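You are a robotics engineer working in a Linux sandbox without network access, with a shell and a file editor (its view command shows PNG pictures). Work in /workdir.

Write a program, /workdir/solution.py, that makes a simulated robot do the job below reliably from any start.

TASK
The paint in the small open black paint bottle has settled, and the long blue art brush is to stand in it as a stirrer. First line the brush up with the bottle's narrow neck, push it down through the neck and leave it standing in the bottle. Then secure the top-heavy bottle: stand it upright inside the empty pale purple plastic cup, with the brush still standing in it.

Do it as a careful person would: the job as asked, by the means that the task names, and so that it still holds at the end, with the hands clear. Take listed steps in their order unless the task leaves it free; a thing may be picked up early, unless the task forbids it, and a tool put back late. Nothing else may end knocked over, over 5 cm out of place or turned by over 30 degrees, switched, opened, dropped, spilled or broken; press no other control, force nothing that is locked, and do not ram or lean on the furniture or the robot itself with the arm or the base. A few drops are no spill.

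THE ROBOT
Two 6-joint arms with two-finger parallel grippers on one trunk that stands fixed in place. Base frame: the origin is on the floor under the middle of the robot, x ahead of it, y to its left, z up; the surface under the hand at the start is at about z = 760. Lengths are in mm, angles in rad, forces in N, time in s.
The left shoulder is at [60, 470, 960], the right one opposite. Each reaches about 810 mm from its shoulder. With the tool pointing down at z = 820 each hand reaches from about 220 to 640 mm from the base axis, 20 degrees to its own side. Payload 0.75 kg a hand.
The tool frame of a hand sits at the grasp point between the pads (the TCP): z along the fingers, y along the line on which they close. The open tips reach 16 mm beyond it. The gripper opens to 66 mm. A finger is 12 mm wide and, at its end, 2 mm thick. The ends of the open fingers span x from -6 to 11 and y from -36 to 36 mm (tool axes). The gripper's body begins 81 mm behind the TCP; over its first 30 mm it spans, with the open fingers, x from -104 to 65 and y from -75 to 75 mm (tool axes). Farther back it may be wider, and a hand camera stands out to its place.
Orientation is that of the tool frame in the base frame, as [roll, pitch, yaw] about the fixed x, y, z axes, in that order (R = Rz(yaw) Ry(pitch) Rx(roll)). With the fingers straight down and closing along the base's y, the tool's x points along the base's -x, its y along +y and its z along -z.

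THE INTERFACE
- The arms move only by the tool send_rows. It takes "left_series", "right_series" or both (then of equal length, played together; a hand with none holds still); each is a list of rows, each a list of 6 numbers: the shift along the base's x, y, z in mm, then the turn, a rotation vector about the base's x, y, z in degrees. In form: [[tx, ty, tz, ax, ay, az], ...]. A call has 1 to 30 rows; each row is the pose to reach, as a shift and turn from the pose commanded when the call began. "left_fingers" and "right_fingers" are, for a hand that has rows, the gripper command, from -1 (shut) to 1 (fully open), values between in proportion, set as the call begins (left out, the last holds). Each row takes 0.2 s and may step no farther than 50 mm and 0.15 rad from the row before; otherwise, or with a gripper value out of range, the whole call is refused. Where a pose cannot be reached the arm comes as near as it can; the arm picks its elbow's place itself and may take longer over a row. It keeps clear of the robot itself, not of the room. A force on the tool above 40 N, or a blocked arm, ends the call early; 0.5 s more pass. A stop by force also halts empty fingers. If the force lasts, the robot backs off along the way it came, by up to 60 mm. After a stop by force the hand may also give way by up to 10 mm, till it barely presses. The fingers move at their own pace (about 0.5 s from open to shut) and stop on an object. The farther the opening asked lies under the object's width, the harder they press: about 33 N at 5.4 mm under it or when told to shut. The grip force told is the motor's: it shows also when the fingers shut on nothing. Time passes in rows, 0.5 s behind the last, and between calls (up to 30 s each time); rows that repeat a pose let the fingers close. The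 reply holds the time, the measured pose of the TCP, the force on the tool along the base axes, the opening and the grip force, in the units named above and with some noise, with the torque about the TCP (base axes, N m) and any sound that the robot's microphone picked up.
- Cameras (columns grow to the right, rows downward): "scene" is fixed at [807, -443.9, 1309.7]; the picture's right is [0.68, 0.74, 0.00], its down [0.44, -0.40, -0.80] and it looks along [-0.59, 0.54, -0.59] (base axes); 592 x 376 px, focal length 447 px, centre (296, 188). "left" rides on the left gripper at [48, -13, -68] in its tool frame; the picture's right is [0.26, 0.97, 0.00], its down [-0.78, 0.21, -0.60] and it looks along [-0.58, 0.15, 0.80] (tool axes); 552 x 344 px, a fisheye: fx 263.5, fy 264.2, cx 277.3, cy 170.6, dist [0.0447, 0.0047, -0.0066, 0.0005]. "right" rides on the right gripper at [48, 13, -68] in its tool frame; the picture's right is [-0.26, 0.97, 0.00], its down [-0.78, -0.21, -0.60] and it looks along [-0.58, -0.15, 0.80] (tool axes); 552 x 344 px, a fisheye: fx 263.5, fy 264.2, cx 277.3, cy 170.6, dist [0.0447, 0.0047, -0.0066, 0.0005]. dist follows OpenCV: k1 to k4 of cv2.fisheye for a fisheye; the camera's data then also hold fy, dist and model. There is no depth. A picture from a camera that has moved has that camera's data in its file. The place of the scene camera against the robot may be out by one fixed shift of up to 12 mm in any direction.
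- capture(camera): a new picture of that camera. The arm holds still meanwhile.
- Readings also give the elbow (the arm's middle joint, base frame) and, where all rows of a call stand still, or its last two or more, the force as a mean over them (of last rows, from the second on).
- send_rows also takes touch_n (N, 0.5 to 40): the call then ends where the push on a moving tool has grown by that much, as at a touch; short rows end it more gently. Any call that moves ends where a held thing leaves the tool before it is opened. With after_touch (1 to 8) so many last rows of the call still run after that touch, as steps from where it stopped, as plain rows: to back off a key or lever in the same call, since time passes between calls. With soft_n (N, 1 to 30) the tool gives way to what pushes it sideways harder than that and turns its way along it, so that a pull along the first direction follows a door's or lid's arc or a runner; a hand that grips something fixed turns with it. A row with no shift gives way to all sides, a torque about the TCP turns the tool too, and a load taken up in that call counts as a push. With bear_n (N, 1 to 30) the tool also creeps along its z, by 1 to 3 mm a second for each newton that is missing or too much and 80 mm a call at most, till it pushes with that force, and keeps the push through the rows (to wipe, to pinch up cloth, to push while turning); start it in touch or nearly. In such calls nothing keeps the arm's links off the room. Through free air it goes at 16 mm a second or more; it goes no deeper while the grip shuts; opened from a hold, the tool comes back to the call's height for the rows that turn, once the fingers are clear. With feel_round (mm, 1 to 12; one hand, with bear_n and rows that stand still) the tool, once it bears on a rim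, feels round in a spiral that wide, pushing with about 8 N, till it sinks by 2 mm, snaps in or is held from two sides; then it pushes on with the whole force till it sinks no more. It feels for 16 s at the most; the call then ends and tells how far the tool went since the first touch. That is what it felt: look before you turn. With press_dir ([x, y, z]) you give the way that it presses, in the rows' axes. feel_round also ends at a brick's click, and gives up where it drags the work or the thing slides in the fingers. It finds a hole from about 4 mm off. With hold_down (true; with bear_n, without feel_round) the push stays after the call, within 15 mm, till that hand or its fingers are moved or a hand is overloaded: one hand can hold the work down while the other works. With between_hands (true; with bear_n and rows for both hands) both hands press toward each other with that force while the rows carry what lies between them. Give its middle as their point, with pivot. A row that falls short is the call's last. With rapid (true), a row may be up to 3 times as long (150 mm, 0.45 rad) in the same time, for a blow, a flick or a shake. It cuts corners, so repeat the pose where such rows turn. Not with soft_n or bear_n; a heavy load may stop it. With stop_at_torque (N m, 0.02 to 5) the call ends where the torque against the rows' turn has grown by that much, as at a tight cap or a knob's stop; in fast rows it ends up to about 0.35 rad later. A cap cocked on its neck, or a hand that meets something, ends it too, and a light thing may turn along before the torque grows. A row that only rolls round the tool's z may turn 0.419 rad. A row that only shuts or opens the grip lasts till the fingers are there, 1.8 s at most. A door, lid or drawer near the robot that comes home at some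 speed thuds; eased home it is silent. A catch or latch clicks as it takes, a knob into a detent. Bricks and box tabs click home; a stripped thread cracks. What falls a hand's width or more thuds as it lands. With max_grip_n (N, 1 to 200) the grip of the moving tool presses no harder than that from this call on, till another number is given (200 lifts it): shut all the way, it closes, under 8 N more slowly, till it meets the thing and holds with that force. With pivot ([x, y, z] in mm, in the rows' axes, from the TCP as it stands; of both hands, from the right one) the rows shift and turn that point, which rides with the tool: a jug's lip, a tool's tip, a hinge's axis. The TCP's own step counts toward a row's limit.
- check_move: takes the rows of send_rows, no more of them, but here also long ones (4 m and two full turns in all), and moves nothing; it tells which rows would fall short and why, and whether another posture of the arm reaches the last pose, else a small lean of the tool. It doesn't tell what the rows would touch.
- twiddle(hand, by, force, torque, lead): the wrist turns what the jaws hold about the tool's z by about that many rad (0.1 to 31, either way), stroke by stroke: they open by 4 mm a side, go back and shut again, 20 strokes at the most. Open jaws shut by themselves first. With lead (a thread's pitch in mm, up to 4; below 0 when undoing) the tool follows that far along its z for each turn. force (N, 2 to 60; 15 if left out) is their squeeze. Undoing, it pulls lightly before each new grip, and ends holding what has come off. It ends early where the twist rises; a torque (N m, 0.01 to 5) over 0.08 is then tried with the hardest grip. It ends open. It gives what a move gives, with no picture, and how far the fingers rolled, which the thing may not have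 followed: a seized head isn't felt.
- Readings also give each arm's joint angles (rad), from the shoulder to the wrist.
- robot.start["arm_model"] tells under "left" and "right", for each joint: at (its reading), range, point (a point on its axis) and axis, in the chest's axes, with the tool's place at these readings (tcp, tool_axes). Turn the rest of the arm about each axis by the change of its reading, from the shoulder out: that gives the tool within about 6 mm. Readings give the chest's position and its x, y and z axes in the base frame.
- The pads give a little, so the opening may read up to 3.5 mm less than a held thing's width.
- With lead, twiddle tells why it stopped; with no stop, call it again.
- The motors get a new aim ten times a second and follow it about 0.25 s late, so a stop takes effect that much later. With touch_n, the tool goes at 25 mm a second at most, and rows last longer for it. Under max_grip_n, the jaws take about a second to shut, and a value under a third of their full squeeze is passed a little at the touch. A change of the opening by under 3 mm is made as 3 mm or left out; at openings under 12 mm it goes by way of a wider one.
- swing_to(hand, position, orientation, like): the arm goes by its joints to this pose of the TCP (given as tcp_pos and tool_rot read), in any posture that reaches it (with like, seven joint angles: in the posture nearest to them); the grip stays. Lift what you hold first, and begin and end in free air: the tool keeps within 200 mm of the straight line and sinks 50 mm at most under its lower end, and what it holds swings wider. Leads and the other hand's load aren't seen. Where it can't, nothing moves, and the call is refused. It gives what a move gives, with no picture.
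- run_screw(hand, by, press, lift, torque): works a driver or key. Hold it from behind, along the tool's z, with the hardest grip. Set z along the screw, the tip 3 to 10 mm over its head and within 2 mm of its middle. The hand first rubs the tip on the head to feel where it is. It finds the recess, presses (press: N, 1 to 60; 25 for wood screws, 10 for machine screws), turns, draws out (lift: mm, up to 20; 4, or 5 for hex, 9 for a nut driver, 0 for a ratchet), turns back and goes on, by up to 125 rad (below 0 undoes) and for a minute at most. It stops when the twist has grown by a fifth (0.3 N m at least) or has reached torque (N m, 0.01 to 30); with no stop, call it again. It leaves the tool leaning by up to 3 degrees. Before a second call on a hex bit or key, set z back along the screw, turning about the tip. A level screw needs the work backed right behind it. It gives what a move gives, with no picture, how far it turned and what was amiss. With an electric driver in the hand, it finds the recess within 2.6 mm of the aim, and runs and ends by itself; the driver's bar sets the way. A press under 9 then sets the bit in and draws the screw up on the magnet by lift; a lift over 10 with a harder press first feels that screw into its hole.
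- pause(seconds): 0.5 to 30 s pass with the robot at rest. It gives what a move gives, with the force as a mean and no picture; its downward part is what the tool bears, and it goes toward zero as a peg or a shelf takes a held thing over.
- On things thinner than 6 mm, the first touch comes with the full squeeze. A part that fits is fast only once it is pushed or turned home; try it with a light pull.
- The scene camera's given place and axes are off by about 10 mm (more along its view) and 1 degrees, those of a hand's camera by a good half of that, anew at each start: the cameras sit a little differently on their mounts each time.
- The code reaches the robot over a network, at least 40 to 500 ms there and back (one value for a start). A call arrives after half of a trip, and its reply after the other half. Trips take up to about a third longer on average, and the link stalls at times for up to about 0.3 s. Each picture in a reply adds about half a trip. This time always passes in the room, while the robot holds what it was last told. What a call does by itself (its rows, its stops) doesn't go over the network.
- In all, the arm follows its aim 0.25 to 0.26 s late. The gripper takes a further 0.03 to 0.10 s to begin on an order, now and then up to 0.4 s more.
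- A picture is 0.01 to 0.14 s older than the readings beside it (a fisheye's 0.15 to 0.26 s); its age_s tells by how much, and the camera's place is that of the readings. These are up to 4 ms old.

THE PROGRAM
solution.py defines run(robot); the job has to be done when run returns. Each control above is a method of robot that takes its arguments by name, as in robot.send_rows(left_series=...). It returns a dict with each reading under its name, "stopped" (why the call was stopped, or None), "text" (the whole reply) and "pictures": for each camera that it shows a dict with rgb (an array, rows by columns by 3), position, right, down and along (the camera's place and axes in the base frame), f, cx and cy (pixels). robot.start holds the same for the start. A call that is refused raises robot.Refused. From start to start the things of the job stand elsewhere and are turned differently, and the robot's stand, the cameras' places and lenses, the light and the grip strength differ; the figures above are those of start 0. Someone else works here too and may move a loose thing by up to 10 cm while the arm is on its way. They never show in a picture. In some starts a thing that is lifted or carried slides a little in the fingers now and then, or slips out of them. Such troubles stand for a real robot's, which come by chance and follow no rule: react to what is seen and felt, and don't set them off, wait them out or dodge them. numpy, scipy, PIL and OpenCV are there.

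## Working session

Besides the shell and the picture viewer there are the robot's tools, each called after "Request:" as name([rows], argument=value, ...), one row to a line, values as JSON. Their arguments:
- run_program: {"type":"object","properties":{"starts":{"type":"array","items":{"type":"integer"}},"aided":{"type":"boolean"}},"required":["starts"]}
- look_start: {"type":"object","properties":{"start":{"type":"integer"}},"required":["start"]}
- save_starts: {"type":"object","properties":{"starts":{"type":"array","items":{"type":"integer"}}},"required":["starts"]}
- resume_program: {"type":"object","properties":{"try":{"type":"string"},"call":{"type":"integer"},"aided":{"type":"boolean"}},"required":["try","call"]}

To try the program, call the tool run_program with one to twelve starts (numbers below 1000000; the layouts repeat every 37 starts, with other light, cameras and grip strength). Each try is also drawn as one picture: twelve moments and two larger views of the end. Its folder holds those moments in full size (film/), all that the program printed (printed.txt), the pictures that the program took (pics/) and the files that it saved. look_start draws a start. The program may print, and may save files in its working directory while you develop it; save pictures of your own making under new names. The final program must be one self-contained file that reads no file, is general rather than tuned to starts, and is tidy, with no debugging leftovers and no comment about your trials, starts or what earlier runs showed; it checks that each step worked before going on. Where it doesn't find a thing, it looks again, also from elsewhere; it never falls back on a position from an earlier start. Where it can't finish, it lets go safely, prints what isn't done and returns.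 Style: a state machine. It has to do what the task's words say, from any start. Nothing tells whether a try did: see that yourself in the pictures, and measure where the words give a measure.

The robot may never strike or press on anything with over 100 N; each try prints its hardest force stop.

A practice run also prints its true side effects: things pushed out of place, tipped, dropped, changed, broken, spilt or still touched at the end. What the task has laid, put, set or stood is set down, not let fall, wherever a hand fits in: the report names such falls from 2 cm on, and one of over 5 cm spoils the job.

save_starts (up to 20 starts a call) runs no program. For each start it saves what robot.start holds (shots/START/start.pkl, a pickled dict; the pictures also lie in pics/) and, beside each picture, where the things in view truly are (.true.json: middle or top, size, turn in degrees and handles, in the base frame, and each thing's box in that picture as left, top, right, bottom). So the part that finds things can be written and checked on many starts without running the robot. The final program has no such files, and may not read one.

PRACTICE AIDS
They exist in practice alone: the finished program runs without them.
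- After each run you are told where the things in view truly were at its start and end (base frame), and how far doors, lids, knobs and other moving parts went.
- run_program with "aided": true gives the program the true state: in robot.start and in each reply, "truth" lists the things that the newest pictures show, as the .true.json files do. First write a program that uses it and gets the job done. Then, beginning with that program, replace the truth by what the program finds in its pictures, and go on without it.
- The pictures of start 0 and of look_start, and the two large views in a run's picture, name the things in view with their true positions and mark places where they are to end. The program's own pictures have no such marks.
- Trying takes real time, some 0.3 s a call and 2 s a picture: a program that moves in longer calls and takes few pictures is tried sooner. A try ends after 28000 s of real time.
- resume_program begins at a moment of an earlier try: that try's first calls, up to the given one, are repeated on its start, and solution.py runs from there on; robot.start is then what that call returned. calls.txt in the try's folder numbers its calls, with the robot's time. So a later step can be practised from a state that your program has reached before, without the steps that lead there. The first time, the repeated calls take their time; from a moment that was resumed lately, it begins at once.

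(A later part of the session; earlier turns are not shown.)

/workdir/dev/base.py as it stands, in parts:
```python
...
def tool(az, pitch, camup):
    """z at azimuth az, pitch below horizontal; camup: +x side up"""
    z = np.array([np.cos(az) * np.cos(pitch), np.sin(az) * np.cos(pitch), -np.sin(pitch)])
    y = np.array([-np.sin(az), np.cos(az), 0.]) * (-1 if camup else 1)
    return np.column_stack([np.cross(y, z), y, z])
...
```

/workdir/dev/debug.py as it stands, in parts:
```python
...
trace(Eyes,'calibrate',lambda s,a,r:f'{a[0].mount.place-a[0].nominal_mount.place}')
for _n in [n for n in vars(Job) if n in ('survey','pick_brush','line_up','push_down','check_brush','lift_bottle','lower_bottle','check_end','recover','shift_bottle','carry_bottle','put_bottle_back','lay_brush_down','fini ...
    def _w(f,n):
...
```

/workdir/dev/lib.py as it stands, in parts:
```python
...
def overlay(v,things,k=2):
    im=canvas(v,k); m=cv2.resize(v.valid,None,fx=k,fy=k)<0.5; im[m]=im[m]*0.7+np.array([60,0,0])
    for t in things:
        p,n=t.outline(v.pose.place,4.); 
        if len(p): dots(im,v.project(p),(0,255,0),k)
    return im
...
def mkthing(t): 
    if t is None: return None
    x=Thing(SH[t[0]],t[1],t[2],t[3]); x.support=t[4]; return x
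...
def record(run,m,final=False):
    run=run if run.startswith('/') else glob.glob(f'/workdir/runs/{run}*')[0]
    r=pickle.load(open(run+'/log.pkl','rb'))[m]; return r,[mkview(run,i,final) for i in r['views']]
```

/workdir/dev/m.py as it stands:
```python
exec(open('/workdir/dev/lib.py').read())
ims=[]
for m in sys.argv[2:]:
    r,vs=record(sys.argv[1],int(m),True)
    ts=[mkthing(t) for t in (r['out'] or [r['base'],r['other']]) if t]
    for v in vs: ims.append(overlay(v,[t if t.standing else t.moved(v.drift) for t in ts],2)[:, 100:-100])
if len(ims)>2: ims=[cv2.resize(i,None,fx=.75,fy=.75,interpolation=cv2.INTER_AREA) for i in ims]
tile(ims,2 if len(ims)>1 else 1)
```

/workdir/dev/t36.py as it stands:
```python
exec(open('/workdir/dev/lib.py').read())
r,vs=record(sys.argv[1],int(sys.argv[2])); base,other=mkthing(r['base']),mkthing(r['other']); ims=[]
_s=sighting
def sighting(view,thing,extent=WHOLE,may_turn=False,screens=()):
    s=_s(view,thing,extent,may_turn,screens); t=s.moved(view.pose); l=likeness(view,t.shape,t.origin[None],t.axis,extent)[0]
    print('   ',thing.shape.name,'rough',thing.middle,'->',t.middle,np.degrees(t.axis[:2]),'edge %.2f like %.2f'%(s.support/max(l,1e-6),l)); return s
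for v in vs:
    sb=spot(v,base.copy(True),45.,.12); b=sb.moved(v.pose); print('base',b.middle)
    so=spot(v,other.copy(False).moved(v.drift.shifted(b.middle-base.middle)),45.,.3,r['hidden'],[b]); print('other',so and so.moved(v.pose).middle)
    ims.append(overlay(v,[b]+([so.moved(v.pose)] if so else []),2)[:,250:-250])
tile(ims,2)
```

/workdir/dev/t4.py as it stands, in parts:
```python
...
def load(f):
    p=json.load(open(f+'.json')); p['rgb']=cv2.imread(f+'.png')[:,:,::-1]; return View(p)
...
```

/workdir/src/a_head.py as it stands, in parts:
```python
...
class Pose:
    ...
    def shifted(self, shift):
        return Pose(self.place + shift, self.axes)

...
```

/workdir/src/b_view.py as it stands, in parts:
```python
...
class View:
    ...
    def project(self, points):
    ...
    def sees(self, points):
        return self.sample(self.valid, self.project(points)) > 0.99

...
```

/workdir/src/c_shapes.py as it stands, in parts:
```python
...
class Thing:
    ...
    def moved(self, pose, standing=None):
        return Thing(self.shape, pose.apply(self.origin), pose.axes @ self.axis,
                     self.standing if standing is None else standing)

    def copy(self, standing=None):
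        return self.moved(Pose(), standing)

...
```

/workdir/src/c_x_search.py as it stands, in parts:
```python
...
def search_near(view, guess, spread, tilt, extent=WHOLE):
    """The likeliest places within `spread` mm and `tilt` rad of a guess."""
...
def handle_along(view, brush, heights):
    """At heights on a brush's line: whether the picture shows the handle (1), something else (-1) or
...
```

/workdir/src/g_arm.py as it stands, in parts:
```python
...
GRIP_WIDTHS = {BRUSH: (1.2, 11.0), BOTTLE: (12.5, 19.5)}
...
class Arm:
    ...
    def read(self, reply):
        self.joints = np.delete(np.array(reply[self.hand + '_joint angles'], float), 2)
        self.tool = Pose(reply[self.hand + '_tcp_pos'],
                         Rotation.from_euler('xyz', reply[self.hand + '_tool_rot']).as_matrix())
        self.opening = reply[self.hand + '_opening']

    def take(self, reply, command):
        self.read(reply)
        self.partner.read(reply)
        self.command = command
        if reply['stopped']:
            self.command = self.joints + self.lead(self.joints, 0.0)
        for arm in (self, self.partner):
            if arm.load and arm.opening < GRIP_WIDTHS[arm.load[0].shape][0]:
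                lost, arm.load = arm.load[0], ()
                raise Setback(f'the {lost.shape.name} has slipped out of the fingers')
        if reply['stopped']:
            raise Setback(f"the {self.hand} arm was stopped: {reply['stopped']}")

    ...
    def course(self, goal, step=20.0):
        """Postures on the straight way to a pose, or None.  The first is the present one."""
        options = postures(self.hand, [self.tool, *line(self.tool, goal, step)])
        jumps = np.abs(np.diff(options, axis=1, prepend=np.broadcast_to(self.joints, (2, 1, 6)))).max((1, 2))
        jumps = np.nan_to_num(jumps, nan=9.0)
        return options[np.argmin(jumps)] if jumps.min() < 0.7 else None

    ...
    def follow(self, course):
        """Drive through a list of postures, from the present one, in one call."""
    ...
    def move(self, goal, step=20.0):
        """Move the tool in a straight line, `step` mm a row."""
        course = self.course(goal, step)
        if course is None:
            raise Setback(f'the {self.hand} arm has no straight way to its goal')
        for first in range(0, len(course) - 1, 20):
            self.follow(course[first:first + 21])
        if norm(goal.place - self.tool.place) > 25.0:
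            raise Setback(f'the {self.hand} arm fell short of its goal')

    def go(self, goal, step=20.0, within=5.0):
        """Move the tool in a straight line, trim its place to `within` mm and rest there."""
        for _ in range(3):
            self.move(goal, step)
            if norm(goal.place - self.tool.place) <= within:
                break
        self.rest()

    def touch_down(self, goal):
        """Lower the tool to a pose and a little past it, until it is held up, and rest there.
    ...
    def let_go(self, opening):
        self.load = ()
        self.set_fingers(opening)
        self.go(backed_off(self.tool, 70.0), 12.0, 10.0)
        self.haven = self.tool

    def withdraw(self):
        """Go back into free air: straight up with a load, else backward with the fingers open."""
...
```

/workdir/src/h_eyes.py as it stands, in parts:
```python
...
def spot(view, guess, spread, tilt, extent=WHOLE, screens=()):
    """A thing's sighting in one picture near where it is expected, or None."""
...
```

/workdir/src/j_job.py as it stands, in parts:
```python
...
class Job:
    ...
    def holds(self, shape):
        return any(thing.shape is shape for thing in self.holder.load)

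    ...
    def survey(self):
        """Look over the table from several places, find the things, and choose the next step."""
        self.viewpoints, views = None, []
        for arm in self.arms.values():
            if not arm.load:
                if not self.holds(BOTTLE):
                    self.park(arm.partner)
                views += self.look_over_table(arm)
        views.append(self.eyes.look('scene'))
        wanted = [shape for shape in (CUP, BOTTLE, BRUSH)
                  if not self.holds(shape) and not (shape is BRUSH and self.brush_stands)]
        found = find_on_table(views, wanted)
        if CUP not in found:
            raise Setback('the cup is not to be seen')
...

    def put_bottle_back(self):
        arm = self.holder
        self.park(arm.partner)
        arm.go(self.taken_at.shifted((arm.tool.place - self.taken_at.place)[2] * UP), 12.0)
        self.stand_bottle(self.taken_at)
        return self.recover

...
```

```bash
cd /workdir && ./mk d >/dev/null; for d in runs/02[345]*; do echo -n "$(basename $d): "; grep -B1 "== carry_bottle" $d/debug.txt | grep set_fingers | sed -E 's/.*set_fingers (.) 0.0 -> /\1/' | tr '\n' ' '; echo -n " brush: "; grep -A3 "set_fingers . 16.0" $d/debug.txt | grep "set_fingers . 0.0" | sed -E 's/.*set_fingers (.) 0.0 -> /\1/' | tr '\n' ' '; echo; done; grep -v "stops so far" runs/025_start15/debug.txt | sed -E 's/ +/ /g' | grep -B4 -A3 "== carry_bottle" | cut -c1-130
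```

```text
023_start0: l16.4   brush: 
023_start14: l17.7   brush: 
023_start16: l16.3   brush: 
023_start26: r16.7   brush: 
024_start1: l17.0   brush: 
024_start11: l17.7   brush: 
024_start4: l17.3   brush: 
024_start6: l17.5   brush: 
024_start8: l16.4  l17.1   brush: 
024_start9: l17.0   brush: 
025_start13: r17.0   brush: r4.6  
025_start15: r17.2  r17.2  r17.6  r15.2  r17.2   brush: r5.1  
025_start17: l17.1   brush: r5.3  
025_start18: r17.0   brush: r5.5  
025_start19: l16.2   brush: r5.7  
025_start2: l16.2   brush: r4.9  
025_start4: l17.0   brush: r4.8  
025_start7: r17.2   brush: r5.5  
 M9 [121] bottle [516.5 -49.4 760. ] sup 0.64 hand err [ 0. -0. -3.8] [ 0.1 -0.3 0. ]
 [122] move r to [515.5 -52.2 856.7] err [ 0.1 -1.1 -0.7] 
 M10 [124] bottle [516.3 -49.4 760. ] sup 0.61 hand err [ 0. -0. 0.1] [ 0.3 -0.1 -0. ]
 [125] set_fingers r 0.0 -> 17.2 
== carry_bottle call 125 t 164.8
!! Setback the bottle has slipped out of the fingers
== recover call 126 t 168.1
 [127] set_fingers r 32.0 -> 32.0 
--
 [191] move r to [517.1 -55. 861.5] err [-1.1 -0.4 -2.2] 
 [192] move r to [517.1 -55. 861.5] err [0.8 0.4 0.7] 
 M15 [194] bottle [517.1 -52.9 760. ] sup 0.62 hand err [ 0. -0. -0.4] [ 0.3 -0.1 0. ]
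 [195] set_fingers r 0.0 -> 17.2 
== carry_bottle call 195 t 257.0
!! Setback the bottle has slipped out of the fingers
== recover call 196 t 260.3
 [197] set_fingers r 32.0 -> 31.6 
--
 M19 [273] bottle [524.1 -54.5 760. ] sup 0.65 hand err [ 0. -0. -0.6] [ 0.5 -0.4 -0. ]
 [274] move r to [524.3 -56.2 859.4] err [-1.3 0.1 -1.1] 
 M20 [276] bottle [523.5 -54. 760. ] sup 0.66 hand err [ 0. -0. 0.3] [ 0.4 -0.2 -0. ]
 [277] set_fingers r 0.0 -> 17.6 
== carry_bottle call 277 t 364.1
!! Setback the bottle has slipped out of the fingers
== recover call 278 t 367.4
 [279] set_fingers r 32.0 -> 31.6 
--
 M24 [356] bottle [515.4 -53.8 760. ] sup 0.66 hand err [ 0. -0. -3.1] [-0. -0.5 0. ]
 [357] move r to [513.4 -56. 853.5] err [ 1.2 1.5 -0.3] 
 M25 [359] bottle [514.8 -53.8 760. ] sup 0.60 hand err [ 0. 0. -0.] [ 0.2 -0.3 0. ]
 [360] set_fingers r 0.0 -> 15.2 
== carry_bottle call 360 t 472.4
!! Setback the bottle has slipped out of the fingers
== recover call 361 t 475.6
 [362] set_fingers r 32.0 -> 32.0 
--
 M28 [435] bottle [514.3 -52.1 760. ] sup 0.70 hand err [ 0. -0. -3.6] [ 0.2 -0. -0. ]
 [436] move r to [512.9 -53. 847.7] err [-0.7 1. 0.7] 
 M29 [438] bottle [515.8 -49.9 760. ] sup 0.66 hand err [-0. -0. -1.2] [ 0.1 -0.3 -0. ]
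 [439] set_fingers r 0.0 -> 17.2 
== carry_bottle call 439 t 575.8
 [440] move r to [512.4 -51.9 951.4] err [-0.4 -0.3 -2.4] 
 [442] move r to [376.8 44.8 949.6] err [ 0.1 -1.2 0.5] 
 [444] set_fingers l 66.0 -> 65.9 
```

```bash
cd /workdir && python dev/m.py 025_start15 10 15 20 29
```

```text
(no output)
```

View /workdir/dev/g.png

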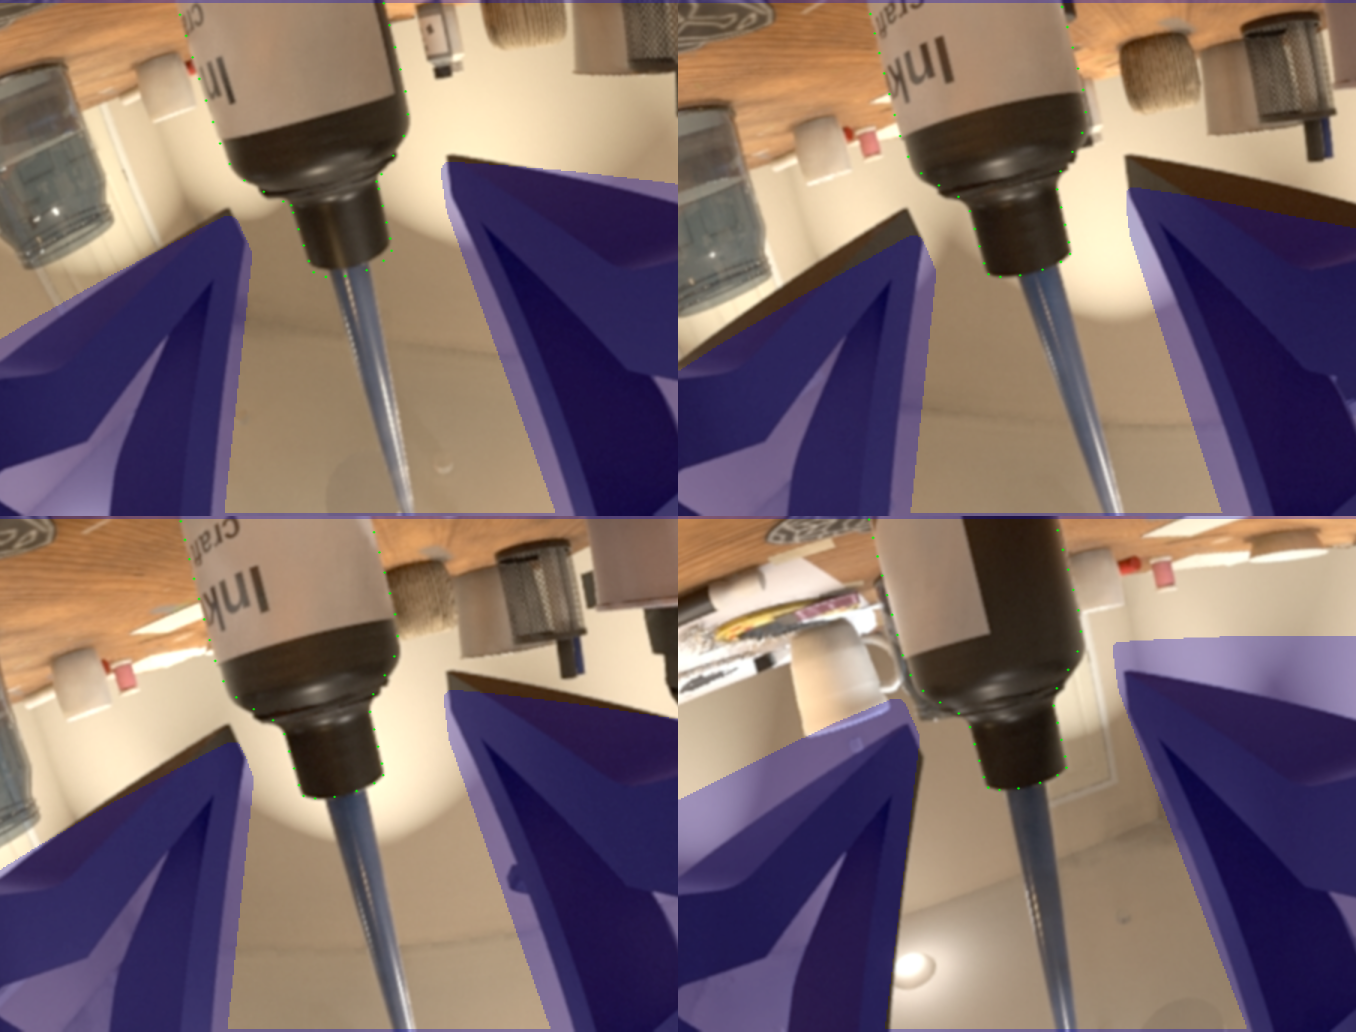

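```bash
cd /workdir && sed -n '124,128p;438,442p' runs/025_start15/calls.txt; cat > solution.py <<'P'
import numpy as np
def run(robot):
    def show(tag):
        r=robot.capture(camera='scene')
        T={t['name']:t for t in r['truth']}
        for n in ('black paint bottle','art brush'):
            if n in T: print('   ',n,T[n]['centre'],T[n]['tilt'],T[n]['foot_top_z'])
    print(robot.start['text'][:0],robot.start['right_opening'],robot.start['right_grasp_force'],robot.start['right_tcp_pos'],robot.start['right_tool_rot'])
    show(0); robot.capture(camera='right')
    for k in range(8):
        r=robot.send_rows(right_series=[[0,0,10,0,0,0]]*2)
        print(k,r['stopped'],r['right_opening'],r['right_grasp_force'],r['right_tcp_pos'],r['right_force'])
        show(k)
        if k%2: robot.capture(camera='right')
P
```

```text
124 162.9 s capture
125 164.8 s send_rows
126 168.1 s send_rows
127 169.8 s send_rows
128 172.7 s send_rows
438 573.9 s capture
439 575.8 s send_rows
440 579.1 s send_rows
441 580.2 s send_rows
442 584.0 s send_rows
```

Request:
resume_program(try="025_start15", call=125, aided=true)

```text
start 15: the program ran to its end; ended at 176 s after 22 calls; force stops 0; side effects: brush is still touched; picture: runs/028_start15/film.png
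truly, at the start (base frame, mm): art brush middle [399.0, -199.0, 765.0], turned 44.0 degrees; paint black top [500.0, -34.0, 764.0], turned 62.0 degrees; black paint bottle middle [500.0, -34.0, 808.0], turned 62.0 degrees; lilac cup top [370.0, 63.0, 764.0], turned -88.0 degrees; marker pen cap middle [342.0, 288.0, 877.0], turned 90.0 degrees; marker pen cap middle [327.0, 302.0, 877.0], turned 90.0 degrees; plastic cup middle [370.0, 63.0, 797.0], turned -88.0 degrees; marker pen middle [342.0, 288.0, 827.0], turned 90.0 degrees; marker pen middle [327.0, 302.0, 827.0], turned 90.0 degrees; pen pot middle [350.0, 310.0, 809.0], turned 90.0 degrees; lid middle [520.0, 90.0, 768.0], turned 90.0 degrees; punch lever middle [593.0, -320.0, 826.0], turned to -0.0 degrees (shut 0.0, open 24.0); black lacing cord middle [560.0, -155.0, 761.0]; ball of twine middle [480.0, 300.0, 795.0], turned 90.0 degrees; awl middle [618.0, -192.0, 767.0], turned -93.0 degrees; mask cut-out middle [595.0, -55.0, 761.0], turned -180.0 degrees
truly, at the end (base frame, mm): art brush middle [501.0, -35.0, 923.0], turned 9.0 degrees; paint black top [502.0, -35.0, 764.0], turned 57.0 degrees; black paint bottle middle [503.0, -35.0, 808.0], turned 57.0 degrees; lilac cup top [370.0, 63.0, 764.0], turned -88.0 degrees; mask cut-out middle [595.0, -55.0, 761.0], turned -180.0 degrees; lid middle [520.0, 90.0, 768.0], turned 90.0 degrees; black lacing cord middle [560.0, -155.0, 761.0]; plastic cup middle [370.0, 63.0, 797.0], turned -88.0 degrees; awl middle [618.0, -192.0, 767.0], turned -93.0 degrees; rinse jar middle [720.0, -16.0, 813.0], turned 90.0 degrees; marker pen cap middle [327.0, 302.0, 877.0], turned 90.0 degrees; marker pen cap middle [342.0, 288.0, 877.0], turned 90.0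 degrees; plastic card middle [736.0, -99.0, 767.0], turned 90.0 degrees; paint palette middle [750.0, -124.0, 765.0], turned 90.0 degrees; punch lever middle [593.0, -320.0, 826.0], turned to -0.0 degrees (shut 0.0, open 24.0); slop tub middle [370.0, 450.0, 817.0], turned 90.0 degrees
truly, parts that move: punch lever turns from 0 (shut) to 24 (open) degrees: -0 at the start, -0 to -0 on the way, -0 at the end; punch pin slides from 0 (shut) to 6 (open) mm: -0 at the start, -0 to -0 on the way, -0 at the end
 17.2 33.2 [516.1, -53.7, 856.3] [-3.067, 1.416, -2.019]
    black paint bottle [501.0, -34.0, 808.0] 0 [760.0, 856.0]
    art brush [502.0, -35.0, 877.0] 91 [764.0, 989.0]
0 None 17.2 33.3 [515.9, -53.8, 856.2] [6.4, 5.1, -8.9]
    black paint bottle [501.0, -35.0, 808.0] 0 [760.0, 856.0]
    art brush [501.0, -36.0, 877.0] 91 [764.0, 989.0]
1 None 17.2 32.8 [515.8, -53.8, 861.9] [12.3, 7.8, -12.9]
    black paint bottle [501.0, -35.0, 814.0] 1 [766.0, 862.0]
    art brush [502.0, -35.0, 883.0] 90 [770.0, 995.0]
2 None 7.0 32.1 [517.0, -52.9, 875.2] [11.3, 7.3, -11.3]
    black paint bottle [502.0, -35.0, 808.0] 0 [760.0, 856.0]
    art brush [499.0, -36.0, 876.0] 95 [764.0, 989.0]
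3 None 7.0 33.3 [517.3, -52.5, 884.6] [10.8, 8.3, -11.9]
    black paint bottle [502.0, -35.0, 808.0] 0 [760.0, 856.0]
    art brush [500.0, -36.0, 886.0] 95 [773.0, 998.0]
4 None 7.0 32.7 [517.1, -52.4, 894.8] [13.1, 7.7, -11.7]
    black paint bottle [502.0, -35.0, 808.0] 0 [760.0, 856.0]
    art brush [500.0, -36.0, 896.0] 95 [783.0, 1008.0]
5 None 7.0 33.1 [517.8, -52.1, 904.2] [10.7, 6.4, -11.1]
    black paint bottle [502.0, -35.0, 808.0] 0 [760.0, 856.0]
    art brush [500.0, -36.0, 905.0] 95 [792.0, 1017.0]
6 None 6.6 32.7 [517.3, -51.6, 912.7] [5.5, 4.0, -10.8]
    black paint bottle [502.0, -35.0, 808.0] 0 [760.0, 856.0]
    art brush [500.0, -35.0, 913.0] 95 [800.0, 1025.0]
7 None 7.0 33.2 [517.5, -52.0, 921.9] [3.6, 2.2, -10.0]
    black paint bottle [503.0, -35.0, 808.0] 1 [760.0, 857.0]
    art brush [501.0, -35.0, 922.0] 95 [810.0, 1035.0]
```

```bash
cd /workdir && ./mk d >/dev/null; ls runs/028_start15/pics | grep png | tail -16; python - <<'P'
import glob,cv2,numpy as np
fs=sorted(glob.glob('/workdir/runs/028_start15/pics/*right.png'))[-5:-2]
print(fs)
ims=[cv2.resize(cv2.imread(f)[40:260,170:400],None,fx=2,fy=2,interpolation=cv2.INTER_CUBIC) for f in fs]
im=np.hstack(ims); im=(255*(im/255.)**0.55).astype(np.uint8); cv2.imwrite('/workdir/dev/g.png',im[::-1,::-1])
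P
```

```text
154_scene.png
155_right.png
157_scene.png
159_scene.png
160_right.png
162_scene.png
164_scene.png
165_right.png
167_scene.png
169_scene.png
170_right.png
172_scene.png
174_scene.png
175_right.png
['/workdir/runs/028_start15/pics/155_right.png', '/workdir/runs/028_start15/pics/160_right.png', '/workdir/runs/028_start15/pics/165_right.png']
```

View /workdir/dev/g.png

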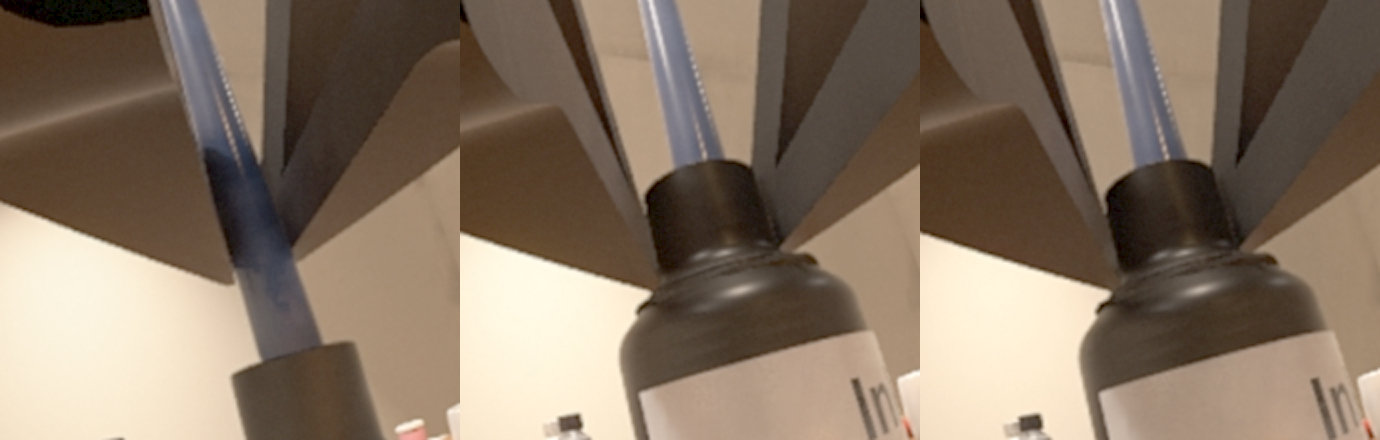

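```bash
cd /workdir && cat > solution.py <<'P'
def run(robot):
    r=robot.capture(camera='scene')
    for t in r['truth']:
        if t['name'] in ('black paint bottle','art brush'): print(t['name'],t['centre'],t['tilt'],t['foot_top_z'])
P
```

```text
(no output)
```

Request:
resume_program(try="025_start15", call=262, aided=true)

```text
start 15: the program ran to its end; ended at 342 s after 1 calls; force stops 0; side effects: brush was not pressed home; picture: runs/029_start15/film.png
truly, at the start (base frame, mm): art brush middle [399.0, -199.0, 765.0], turned 44.0 degrees; paint black top [500.0, -34.0, 764.0], turned 62.0 degrees; black paint bottle middle [500.0, -34.0, 808.0], turned 62.0 degrees; lilac cup top [370.0, 63.0, 764.0], turned -88.0 degrees; marker pen cap middle [342.0, 288.0, 877.0], turned 90.0 degrees; marker pen cap middle [327.0, 302.0, 877.0], turned 90.0 degrees; plastic cup middle [370.0, 63.0, 797.0], turned -88.0 degrees; marker pen middle [342.0, 288.0, 827.0], turned 90.0 degrees; marker pen middle [327.0, 302.0, 827.0], turned 90.0 degrees; pen pot middle [350.0, 310.0, 809.0], turned 90.0 degrees; lid middle [520.0, 90.0, 768.0], turned 90.0 degrees; punch lever middle [593.0, -320.0, 826.0], turned to -0.0 degrees (shut 0.0, open 24.0); black lacing cord middle [560.0, -155.0, 761.0]; ball of twine middle [480.0, 300.0, 795.0], turned 90.0 degrees; awl middle [618.0, -192.0, 767.0], turned -93.0 degrees; mask cut-out middle [595.0, -55.0, 761.0], turned -180.0 degrees
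truly, at the end (base frame, mm): art brush middle [507.0, -39.0, 876.0], turned -129.0 degrees; paint black top [505.0, -42.0, 764.0], turned 57.0 degrees; black paint bottle middle [505.0, -42.0, 808.0], turned 57.0 degrees; lilac cup top [370.0, 63.0, 764.0], turned -88.0 degrees; black lacing cord middle [560.0, -155.0, 761.0]; awl middle [618.0, -192.0, 767.0], turned -93.0 degrees; mask cut-out middle [595.0, -55.0, 761.0], turned -180.0 degrees; punch lever middle [593.0, -320.0, 826.0], turned to -0.0 degrees (shut 0.0, open 24.0); lever punch middle [602.0, -320.0, 782.0], turned 90.0 degrees; plastic cup middle [370.0, 63.0, 797.0], turned -88.0 degrees; marker pen cap middle [327.0, 302.0, 877.0], turned 90.0 degrees; lid middle [520.0, 90.0, 768.0], turned 90.0 degrees; marker pen cap middle [342.0, 288.0, 877.0], turned 90.0 degrees; rinse jar middle [720.0, -16.0, 813.0], turned 90.0 degrees; plastic card middle [736.0, -99.0, 767.0], turned 90.0 degrees; long eyelash yarn middle [743.0, -171.0, 761.0]
truly, parts that move: punch lever turns from 0 (shut) to 24 (open) degrees: -0 at the start, -0 to -0 on the way, -0 at the end
art brush [507.0, -39.0, 876.0] 83 [763.0, 988.0]
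black paint bottle [505.0, -42.0, 808.0] 0 [760.0, 856.0]
```

Request:
resume_program(try="025_start15", call=344, aided=true)

```text
start 15: the program ran to its end; ended at 450 s after 1 calls; force stops 0; side effects: brush was not pressed home; picture: runs/030_start15/film.png
truly, at the start (base frame, mm): art brush middle [399.0, -199.0, 765.0], turned 44.0 degrees; paint black top [500.0, -34.0, 764.0], turned 62.0 degrees; black paint bottle middle [500.0, -34.0, 808.0], turned 62.0 degrees; lilac cup top [370.0, 63.0, 764.0], turned -88.0 degrees; marker pen cap middle [342.0, 288.0, 877.0], turned 90.0 degrees; marker pen cap middle [327.0, 302.0, 877.0], turned 90.0 degrees; plastic cup middle [370.0, 63.0, 797.0], turned -88.0 degrees; marker pen middle [342.0, 288.0, 827.0], turned 90.0 degrees; marker pen middle [327.0, 302.0, 827.0], turned 90.0 degrees; pen pot middle [350.0, 310.0, 809.0], turned 90.0 degrees; lid middle [520.0, 90.0, 768.0], turned 90.0 degrees; punch lever middle [593.0, -320.0, 826.0], turned to -0.0 degrees (shut 0.0, open 24.0); black lacing cord middle [560.0, -155.0, 761.0]; ball of twine middle [480.0, 300.0, 795.0], turned 90.0 degrees; awl middle [618.0, -192.0, 767.0], turned -93.0 degrees; mask cut-out middle [595.0, -55.0, 761.0], turned -180.0 degrees
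truly, at the end (base frame, mm): art brush middle [506.0, -40.0, 876.0], turned -126.0 degrees; paint black top [504.0, -43.0, 764.0], turned 56.0 degrees; black paint bottle middle [504.0, -43.0, 808.0], turned 56.0 degrees; lilac cup top [370.0, 63.0, 764.0], turned -88.0 degrees; black lacing cord middle [560.0, -155.0, 761.0]; awl middle [618.0, -192.0, 767.0], turned -93.0 degrees; mask cut-out middle [595.0, -55.0, 761.0], turned -180.0 degrees; punch lever middle [593.0, -320.0, 826.0], turned to -0.0 degrees (shut 0.0, open 24.0); plastic cup middle [370.0, 63.0, 797.0], turned -88.0 degrees; marker pen cap middle [327.0, 302.0, 877.0], turned 90.0 degrees; lever punch middle [602.0, -320.0, 782.0], turned 90.0 degrees; lid middle [520.0, 90.0, 768.0], turned 90.0 degrees; marker pen cap middle [342.0, 288.0, 877.0], turned 90.0 degrees; rinse jar middle [720.0, -16.0, 813.0], turned 90.0 degrees; plastic card middle [736.0, -99.0, 767.0], turned 90.0 degrees; long eyelash yarn middle [743.0, -171.0, 761.0]
truly, parts that move: punch lever turns from 0 (shut) to 24 (open) degrees: -0 at the start, -0 to -0 on the way, -0 at the end
art brush [506.0, -40.0, 876.0] 84 [763.0, 988.0]
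black paint bottle [504.0, -43.0, 808.0] 0 [760.0, 856.0]
```

```bash
cd /workdir && python - <<'P'
def sub(f,a,b,n=1):
    s=open(f).read(); assert s.count(a)==n,(f,a,s.count(a)); open(f,'w').write(s.replace(a,b))
f='src/g_arm.py'
sub(f,'''                lost, arm.load = arm.load[0], ()
''','''                lost, arm.load = arm.load[0], arm.load[1:] if arm.opening > GRIP_WIDTHS[BRUSH][0] else ()
''')
sub(f,'''        """Move the tool in a straight line, `step` mm a row."""
''','''        """Move the tool in a straight line, `step` mm a row.  With a load the grip is checked every few rows."""
''')
sub(f,'''        for first in range(0, len(course) - 1, 20):
            self.follow(course[first:first + 21])
''','''        rows = 3 if self.load else 20
        for first in range(0, len(course) - 1, rows):
            self.follow(course[first:first + rows + 1])
''')
f='src/j_job.py'
sub(f,'''        for arm in self.arms.values():
            arm.withdraw()
''','''        if self.brush_stands and self.holds(BRUSH) and not self.holds(BOTTLE):
            return self.push_brush_back
        for arm in self.arms.values():
            arm.withdraw()
''')
sub(f,'''    def put_bottle_back(self):
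''','''    def push_brush_back(self):
        """The bottle has slipped and the fingers have shut on the brush: push it down again before letting go."""
        arm = self.holder
        arm.touch_down(arm.tool.shifted((self.taken_at.place - arm.tool.place)[2] * UP))
        arm.let_go(NECK_OPENING)
        return self.recover

    def put_bottle_back(self):
''')
sub('dev/debug.py',"'put_bottle_back',","'put_bottle_back','push_brush_back',")
P
./mk d; echo /workdir/runs/025_start15/state_125.pkl > dev/resume.txt
```

```text
1962 solution.py
```

Request:
resume_program(try="025_start15", call=125, aided=true)

```text
start 15: the program ran to its end; ended at 642 s after 363 calls; force stops 0; side effects: none; picture: runs/031_start15/film.png
truly, at the start (base frame, mm): art brush middle [399.0, -199.0, 765.0], turned 44.0 degrees; paint black top [500.0, -34.0, 764.0], turned 62.0 degrees; black paint bottle middle [500.0, -34.0, 808.0], turned 62.0 degrees; lilac cup top [370.0, 63.0, 764.0], turned -88.0 degrees; marker pen cap middle [342.0, 288.0, 877.0], turned 90.0 degrees; marker pen cap middle [327.0, 302.0, 877.0], turned 90.0 degrees; plastic cup middle [370.0, 63.0, 797.0], turned -88.0 degrees; marker pen middle [342.0, 288.0, 827.0], turned 90.0 degrees; marker pen middle [327.0, 302.0, 827.0], turned 90.0 degrees; pen pot middle [350.0, 310.0, 809.0], turned 90.0 degrees; lid middle [520.0, 90.0, 768.0], turned 90.0 degrees; punch lever middle [593.0, -320.0, 826.0], turned to -0.0 degrees (shut 0.0, open 24.0); black lacing cord middle [560.0, -155.0, 761.0]; ball of twine middle [480.0, 300.0, 795.0], turned 90.0 degrees; awl middle [618.0, -192.0, 767.0], turned -93.0 degrees; mask cut-out middle [595.0, -55.0, 761.0], turned -180.0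 degrees
truly, at the end (base frame, mm): art brush middle [368.0, 62.0, 879.0], turned 78.0 degrees; paint black top [369.0, 67.0, 768.0], turned 84.0 degrees; black paint bottle middle [369.0, 67.0, 812.0], turned 84.0 degrees; lilac cup top [370.0, 63.0, 764.0], turned -88.0 degrees; marker pen cap middle [327.0, 302.0, 877.0], turned 90.0 degrees; marker pen cap middle [342.0, 288.0, 877.0], turned 90.0 degrees; slop tub middle [370.0, 450.0, 817.0], turned 90.0 degrees; marker pen middle [327.0, 302.0, 827.0], turned 90.0 degrees; marker pen middle [342.0, 288.0, 827.0], turned 90.0 degrees; pen pot middle [350.0, 310.0, 809.0], turned 90.0 degrees; ball of twine middle [480.0, 300.0, 795.0], turned 90.0 degrees; lid middle [600.0, 420.0, 852.0], turned 90.0 degrees; punch lever middle [593.0, -320.0, 826.0], turned to -0.0 degrees (shut 0.0, open 24.0); grey paint bottle middle [600.0, 420.0, 808.0], turned 90.0 degrees; white paint bottle middle [600.0, 490.0, 808.0], turned 90.0 degrees
truly, parts that move: punch lever turns from 0 (shut) to 24 (open) degrees: -0 at the start, -0 to -0 on the way, -0 at the end
carry_bottle: the bottle has slipped out of the fingers
carry_bottle: the bottle has slipped out of the fingers
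carry_bottle: the bottle has slipped out of the fingers
check_end: the brush is not where it was expected
The brush stands in the bottle, and the bottle stands in the cup.
```

```bash
cd /workdir && grep -v "stops so far" runs/031_start15/debug.txt | sed -E 's/ +/ /g' | grep -A14 "== carry_bottle" | grep -v "^ M\|swing" | cut -c1-110 | head -64; python dev/m.py 025_start13 14; cp dev/g.png dev/g1.png; python dev/m.py 025_start17 13; cp dev/g.png dev/g2.png; python dev/m.py 025_start15 32; python -c "
import cv2,numpy as np
im=np.vstack([cv2.imread('dev/'+f) for f in ('g1.png','g2.png','g.png')]); cv2.imwrite('dev/g.png',cv2.resize(im,None,fx=.62,fy=.62,interpolation=cv2.INTER_AREA))"
```

```text
== carry_bottle call 125 t 164.2
!! Setback the bottle has slipped out of the fingers
== recover call 126 t 165.9
== push_brush_back call 126 t 165.9
 [127] move r to [515.4 -54.1 877.2] err [0.9 1.6 5.4] 
 [128] touch_down 25.8 
 [129] set_fingers r 50.0 -> 49.5 
 [130] move r to [ 481.7 -112.4 892.6] err [0.7 0.6 1.1] 
== recover call 131 t 173.5
 [132] set_fingers r 49.5 -> 49.5 
 [133] set_fingers l 65.9 -> 65.9 
== survey call 133 t 176.5
 [137] set_fingers r 0.0 -> 0.0 
--
== carry_bottle call 199 t 262.1
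!! Setback the bottle has slipped out of the fingers
== recover call 200 t 263.9
== push_brush_back call 200 t 263.9
 [201] move r to [517. -47.9 880.6] err [ 0.2 -0.1 6.4] 
 [202] touch_down 25.5 
 [203] set_fingers r 50.0 -> 50.3 
 [204] move r to [ 494. -110.4 907.2] err [ 0.6 -0.9 -0.7] 
== recover call 205 t 271.5
 [206] set_fingers r 50.3 -> 50.3 
 [207] set_fingers l 65.9 -> 65.9 
== survey call 207 t 274.4
 [211] set_fingers r 0.0 -> 0.0 
--
== carry_bottle call 282 t 370.7
!! Setback the bottle has slipped out of the fingers
== recover call 283 t 372.4
== push_brush_back call 283 t 372.4
 [284] move r to [520.2 -51.7 877.4] err [0.5 1. 7.8] 
 [285] touch_down 24.4 
 [286] set_fingers r 50.0 -> 49.9 
 [287] move r to [ 508.7 -116.5 905.4] err [-1.6 0.8 0.1] 
== recover call 288 t 380.0
 [289] set_fingers r 49.9 -> 49.9 
 [290] set_fingers l 65.9 -> 65.9 
== survey call 290 t 383.0
--
== carry_bottle call 368 t 481.9
 [372] move r to [511.4 -56.3 953.9] err [-0.2 -0.3 -1.4] 
 [378] move r to [383.2 43.5 953.9] err [ 1.4 -2.9 -3. ] 
 [380] set_fingers l 66.0 -> 65.9 
 [380] viewpoints True 
 true centre diff [ 1. -9. 107.] measured [ 2.7 -10.6 107.5] tilts 0 1
 [388] move r to [382.7 50.1 941.5] err [ 0.1 -1.1 -1.8] 
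 [389] move r to [382.7 50.1 941.5] err [-0.3 -0.2 -1. ] 
```

View /workdir/dev/g.png

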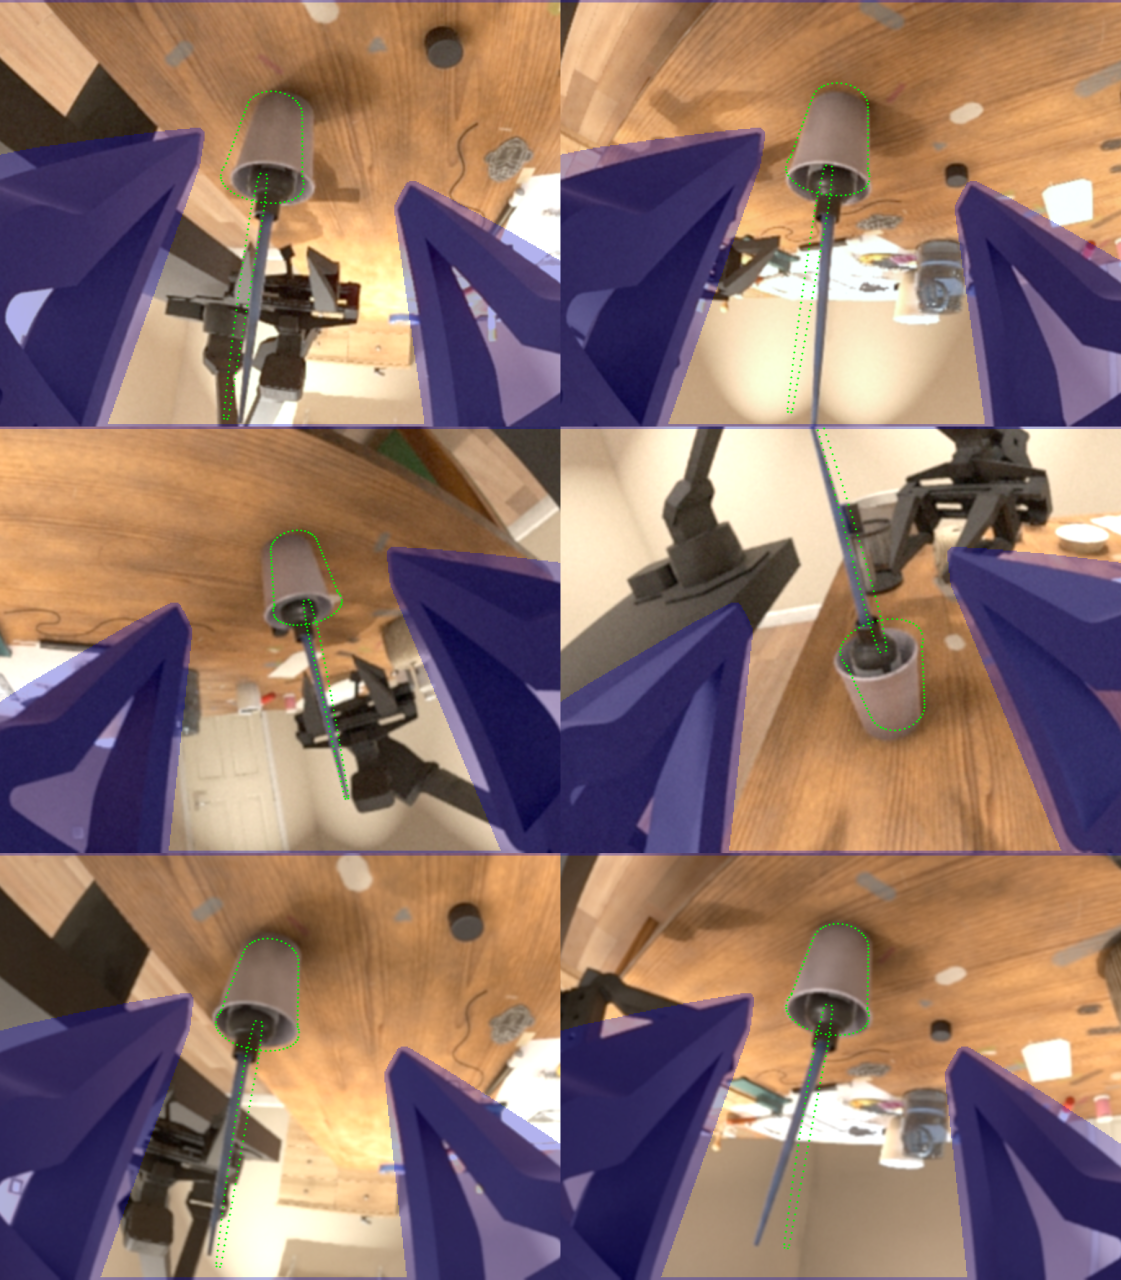

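```bash
cd /workdir && for a in "025_start13 14" "025_start17 13" "025_start15 32" "025_start15 33" "025_start19 3"; do echo "## $a"; python dev/t36.py $a | grep -v "cup rough\|bottle rough" | cut -c1-150; done; cat dev/lib.py | head -40
```

```text
## 025_start13 14
base [399.84  84.74 796.54]
    brush rough [399.84  84.74 909.54] -> [424.47 147.02 864.66] [3.15 4.53] edge 0.29 like 0.14
    brush rough [398.45  85.32 909.54] -> [424.05 145.94 864.85] [3.38 5.24] edge 0.28 like 0.15
other None
base [392.36  88.03 804.95]
    brush rough [392.36  88.03 917.95] -> [318.59 157.49 860.26] [-2.26  7.7 ] edge 0.28 like 0.07
    brush rough [397.58  93.41 917.95] -> [404.64  88.03 919.02] [0.39 5.24] edge 0.90 like 0.89
other [404.64  88.03 919.02]
## 025_start17 13
base [381.14 170.38 800.74]
    brush rough [381.14 170.38 913.74] -> [330.98 135.78 868.02] [-3.93  0.9 ] edge 0.33 like 0.27
    brush rough [378.55 174.07 913.74] -> [336.09 139.95 871.45] [-4.68  0.04] edge 0.38 like 0.29
other None
base [374.26 169.84 794.73]
    brush rough [374.25 169.84 907.73] -> [381.19 144.77 881.59] [ 2.16 -4.55] edge 0.69 like 0.34
    brush rough [374.25 169.84 907.73] -> [371.25 185.27 904.7 ] [-0.94  7.52] edge 0.83 like 0.92
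other [371.25 185.27 904.7 ]
## 025_start15 32
base [373.96  64.76 797.39]
    brush rough [373.96  64.76 910.39] -> [391.79 109.04 863.69] [0.64 1.44] edge 0.25 like 0.14
    brush rough [371.26  66.06 910.39] -> [391.93 109.29 863.43] [0.85 1.81] edge 0.24 like 0.15
other None
base [365.93  63.57 802.52]
    brush rough [365.93  63.57 915.52] -> [372.5   62.02 819.81] [-7.5  -3.27] edge 0.26 like 0.24
    brush rough [360.64  58.25 915.52] -> [374.37  42.92 914.95] [-3.59 -7.63] edge 0.89 like 0.96
other [374.37  42.92 914.95]
## 025_start15 33
base [371.89  61.47 795.1 ]
    brush rough [371.89  61.47 908.1 ] -> [392.57  98.11 861.47] [3.28 2.33] edge 0.19 like 0.12
    brush rough [370.66  62.32 908.1 ] -> [392.75  98.36 861.52] [3.24 2.29] edge 0.20 like 0.12
other None
base [369.09  65.98 801.51]
    brush rough [369.09  65.98 914.51] -> [346.64  99.16 864.55] [-13.27   7.44] edge 0.34 like 0.26
    brush rough [361.81  60.69 914.51] -> [371.81  45.98 913.39] [-4.88 -6.46] edge 0.88 like 0.95
other [371.81  45.98 913.39]
## 025_start19 3
base [423.19 124.16 817.11]
    brush rough [ 423.68  124.06 1044.34] -> [ 423.15  124.38 1089.34] [-0.68  0.41] edge 0.00 like 0.00
    brush rough [ 440.45  117.53 1044.59] -> [ 451.16  149.65 1092.84] [ 4.07 -3.79] edge 0.18 like 0.39
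    brush rough [ 426.48  122.97 1044.38] -> [ 449.5   149.11 1093.41] [ 3.36 -2.39] edge 0.18 like 0.39
    brush rough [ 409.71  129.5  1044.14] -> [ 397.75  133.86 1087.3 ] [-15.22   5.55] edge 0.00 like 0.00
other None
base [417.81 138.13 814.01]
    brush rough [ 418.2   137.74 1041.35] -> [ 417.73  137.99 1086.35] [-0.6   0.32] edge 0.00 like 0.01
    brush rough [ 434.02  153.74 1041.43] -> [ 443.85  146.61 1044.74] [8.25 3.98] edge 0.83 like 0.89
    brush rough [ 422.42  142.01 1041.37] -> [ 449.75  143.05 1052.43] [10.34  2.07] edge 0.73 like 0.90
    brush rough [ 410.82  130.27 1041.32] -> [ 401.47  120.97 1084.34] [-11.9  -11.85] edge 0.00 like 0.06
other [ 443.85  146.61 1044.74]
import glob,pickle,json,sys,time
for f in sorted(glob.glob('/workdir/src/*.py')): exec(compile(open(f).read(),f,'exec'))
np.set_printoptions(linewidth=200,suppress=True,precision=2)
def shot(s): return pickle.load(open(f'/workdir/shots/{s}/start.pkl','rb'))
def truth(s):
    T={}
    for c in ['scene','left','right']:
        for t in json.load(open(f'/workdir/shots/{s}/pics/000_{c}.true.json'))['things']: T.setdefault(t['name'],t)
    return T
def loadpic(f):
    p=json.load(open(f+'.json')); p['rgb']=cv2.imread(f+'.png')[:,:,::-1]; return p
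def rpose(r,h): return Pose(r[h+'_tcp_pos'],Rotation.from_euler('xyz',r[h+'_tool_rot']).as_matrix())
def canvas(v,k=2): return cv2.resize((255*np.clip(v.colour[:,:,::-1]/255.,0,1)**0.7).astype(np.uint8),None,fx=k,fy=k,interpolation=cv2.INTER_CUBIC)
def dots(im,px,col,k=2,r=1):
    for p in px:
        if np.abs(p).max()<5000: cv2.circle(im,(int((p[0]+.5)*k*8-4),int((p[1]+.5)*k*8-4)),r*8,col,-1,cv2.LINE_AA,3)
def handview(pic,tool,opening,mount=None):
    v=View(pic); nominal=tool.inverse()@v.given
    if mount is None: mount,q=fit_mount([(v,opening)],nominal); v.mq=q
    v.mount=mount; v.given=v.pose=tool@mount; v.pivot=tool.place; v.slack=(10.,0.06); v.mask(finger_cover(v,tool,opening)); return v
def overlay(v,things,k=2):
    im=canvas(v,k); m=cv2.resize(v.valid,None,fx=k,fy=k)<0.5; im[m]=im[m]*0.7+np.array([60,0,0])
    for t in things:
        p,n=t.outline(v.pose.place,4.); 
        if len(p): dots(im,v.project(p),(0,255,0),k)
    return im
def tile(ims,cols,f='/workdir/dev/g.png'):
    H=max(i.shape[0] for i in ims);W=max(i.shape[1] for i in ims); ims=[cv2.copyMakeBorder(i,0,H-i.shape[0],0,W-i.shape[1],0) for i in ims]
    while len(ims)%cols: ims.append(ims[0]*0)
    cv2.imwrite(f,np.vstack([np.hstack(ims[i:i+cols]) for i in range(0,len(ims),cols)]))
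SH={'bottle':BOTTLE,'cup':CUP,'brush':BRUSH}
def mkthing(t): 
    if t is None: return None
    x=Thing(SH[t[0]],t[1],t[2],t[3]); x.support=t[4]; return x
def mkview(run,i,final=False):
    n,cam,meta=i['pic']; caps=[int(l.split()[0]) for l in open(run+'/calls.txt') if l.strip().endswith('capture')]; f=[x for x in sorted(glob.glob(f'{run}/pics/*.png'),key=lambda x:int(x.split('/')[-1].split('_')[0])) if '/000_' not in x][caps.index(n)-len(caps)]
    p=dict(meta); p['rgb']=cv2.imread(f)[:,:,::-1]; v=View(p,i['wood']); v.given=Pose(*i['given']); v.pose=Pose(*i['pose']) if final else v.given; v.drift=Pose(*i['drift'])
    if i['tool']:
        v.tool=Pose(*i['tool']); v.pivot=i.get('pivot',v.tool.place); v.slack=i.get('slack',(10.,.06)); v.mask(finger_cover(v,v.tool,i['opening']))
    return v
```

```bash
cd /workdir && cat > dev/t37.py <<'P'
exec(open('/workdir/dev/lib.py').read())
ims=[]
for run,m,k in (("025_start13",14,0),("025_start17",13,0),("025_start15",32,0),("025_start19",3,0)):
    r,vs=record(run,m); base,other=mkthing(r['base']),mkthing(r['other']); v=vs[k]
    b=spot(v,base.copy(True),45.,.12).moved(v.pose); g=other.copy(False).moved(v.drift.shifted(b.middle-base.middle))
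    hs=np.arange(max(r['hidden'][0],-60),min(r['hidden'][1],300),2.); hs=hs[v.sees(g.at(hs))]
    c=search_near(v,g,45.,.3,(hs[0],hs[-1]))[0]
    H=np.arange(20,270,8.); print(run,hs[0],hs[-1],np.round(handle_along(v,c,H)[0]*9).astype(int))
    px=v.project(c.at(np.array([40.,240.]))); x0,y0=np.maximum(px.min(0).astype(int)-25,0); x1,y1=px.max(0).astype(int)+25
    o=overlay(v,[c],3)[3*y0:3*y1,3*x0:3*x1]
    mp=[cv2.resize(np.dstack([v.maps[n]*255]*3).astype(np.uint8),None,fx=3,fy=3,interpolation=0)[3*y0:3*y1,3*x0:3*x1] for n in ('tinted',)]
    ims.append(np.hstack([o,*mp]))
H=max(i.shape[0] for i in ims); im=np.hstack([cv2.copyMakeBorder(i,0,H-i.shape[0],0,4,0) for i in ims]); cv2.imwrite('/workdir/dev/g.png',cv2.resize(im,None,fx=.8,fy=.8,interpolation=cv2.INTER_AREA))
P
python dev/t37.py
```

```text
025_start13 102.0 226.0 [ 0  2  2  0  0  0  0  0  0  9  6  5  6  2  7 -2 -1 -1 -3 -5 -5 -6  5  1 -2 -4  0  0  0  0  0  0]
025_start17 102.0 256.0 [ 1  1  1  3  0 -2 -2  0  0  9  9  9  9  9  7  8  7  5  7  1  2 -1 -4  1 -6 -9 -9 -9 -9 -9 -9  0]
025_start15 102.0 228.0 [-2  0 -1 -1  0  0  0  0  0  6  1 -1  0 -3 -3 -3  0 -2 -2 -2 -1 -2 -3 -9 -9 -9 -9  0  0  0  0  0]
025_start19 -60.0 122.0 [-9 -9 -9 -3 -1 -9 -2 -1 -3 -1 -2 -1 -1  0 -4  0  0  0  0  0  0  0  0  0  0  0  0  0  0  0  0  0]
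```

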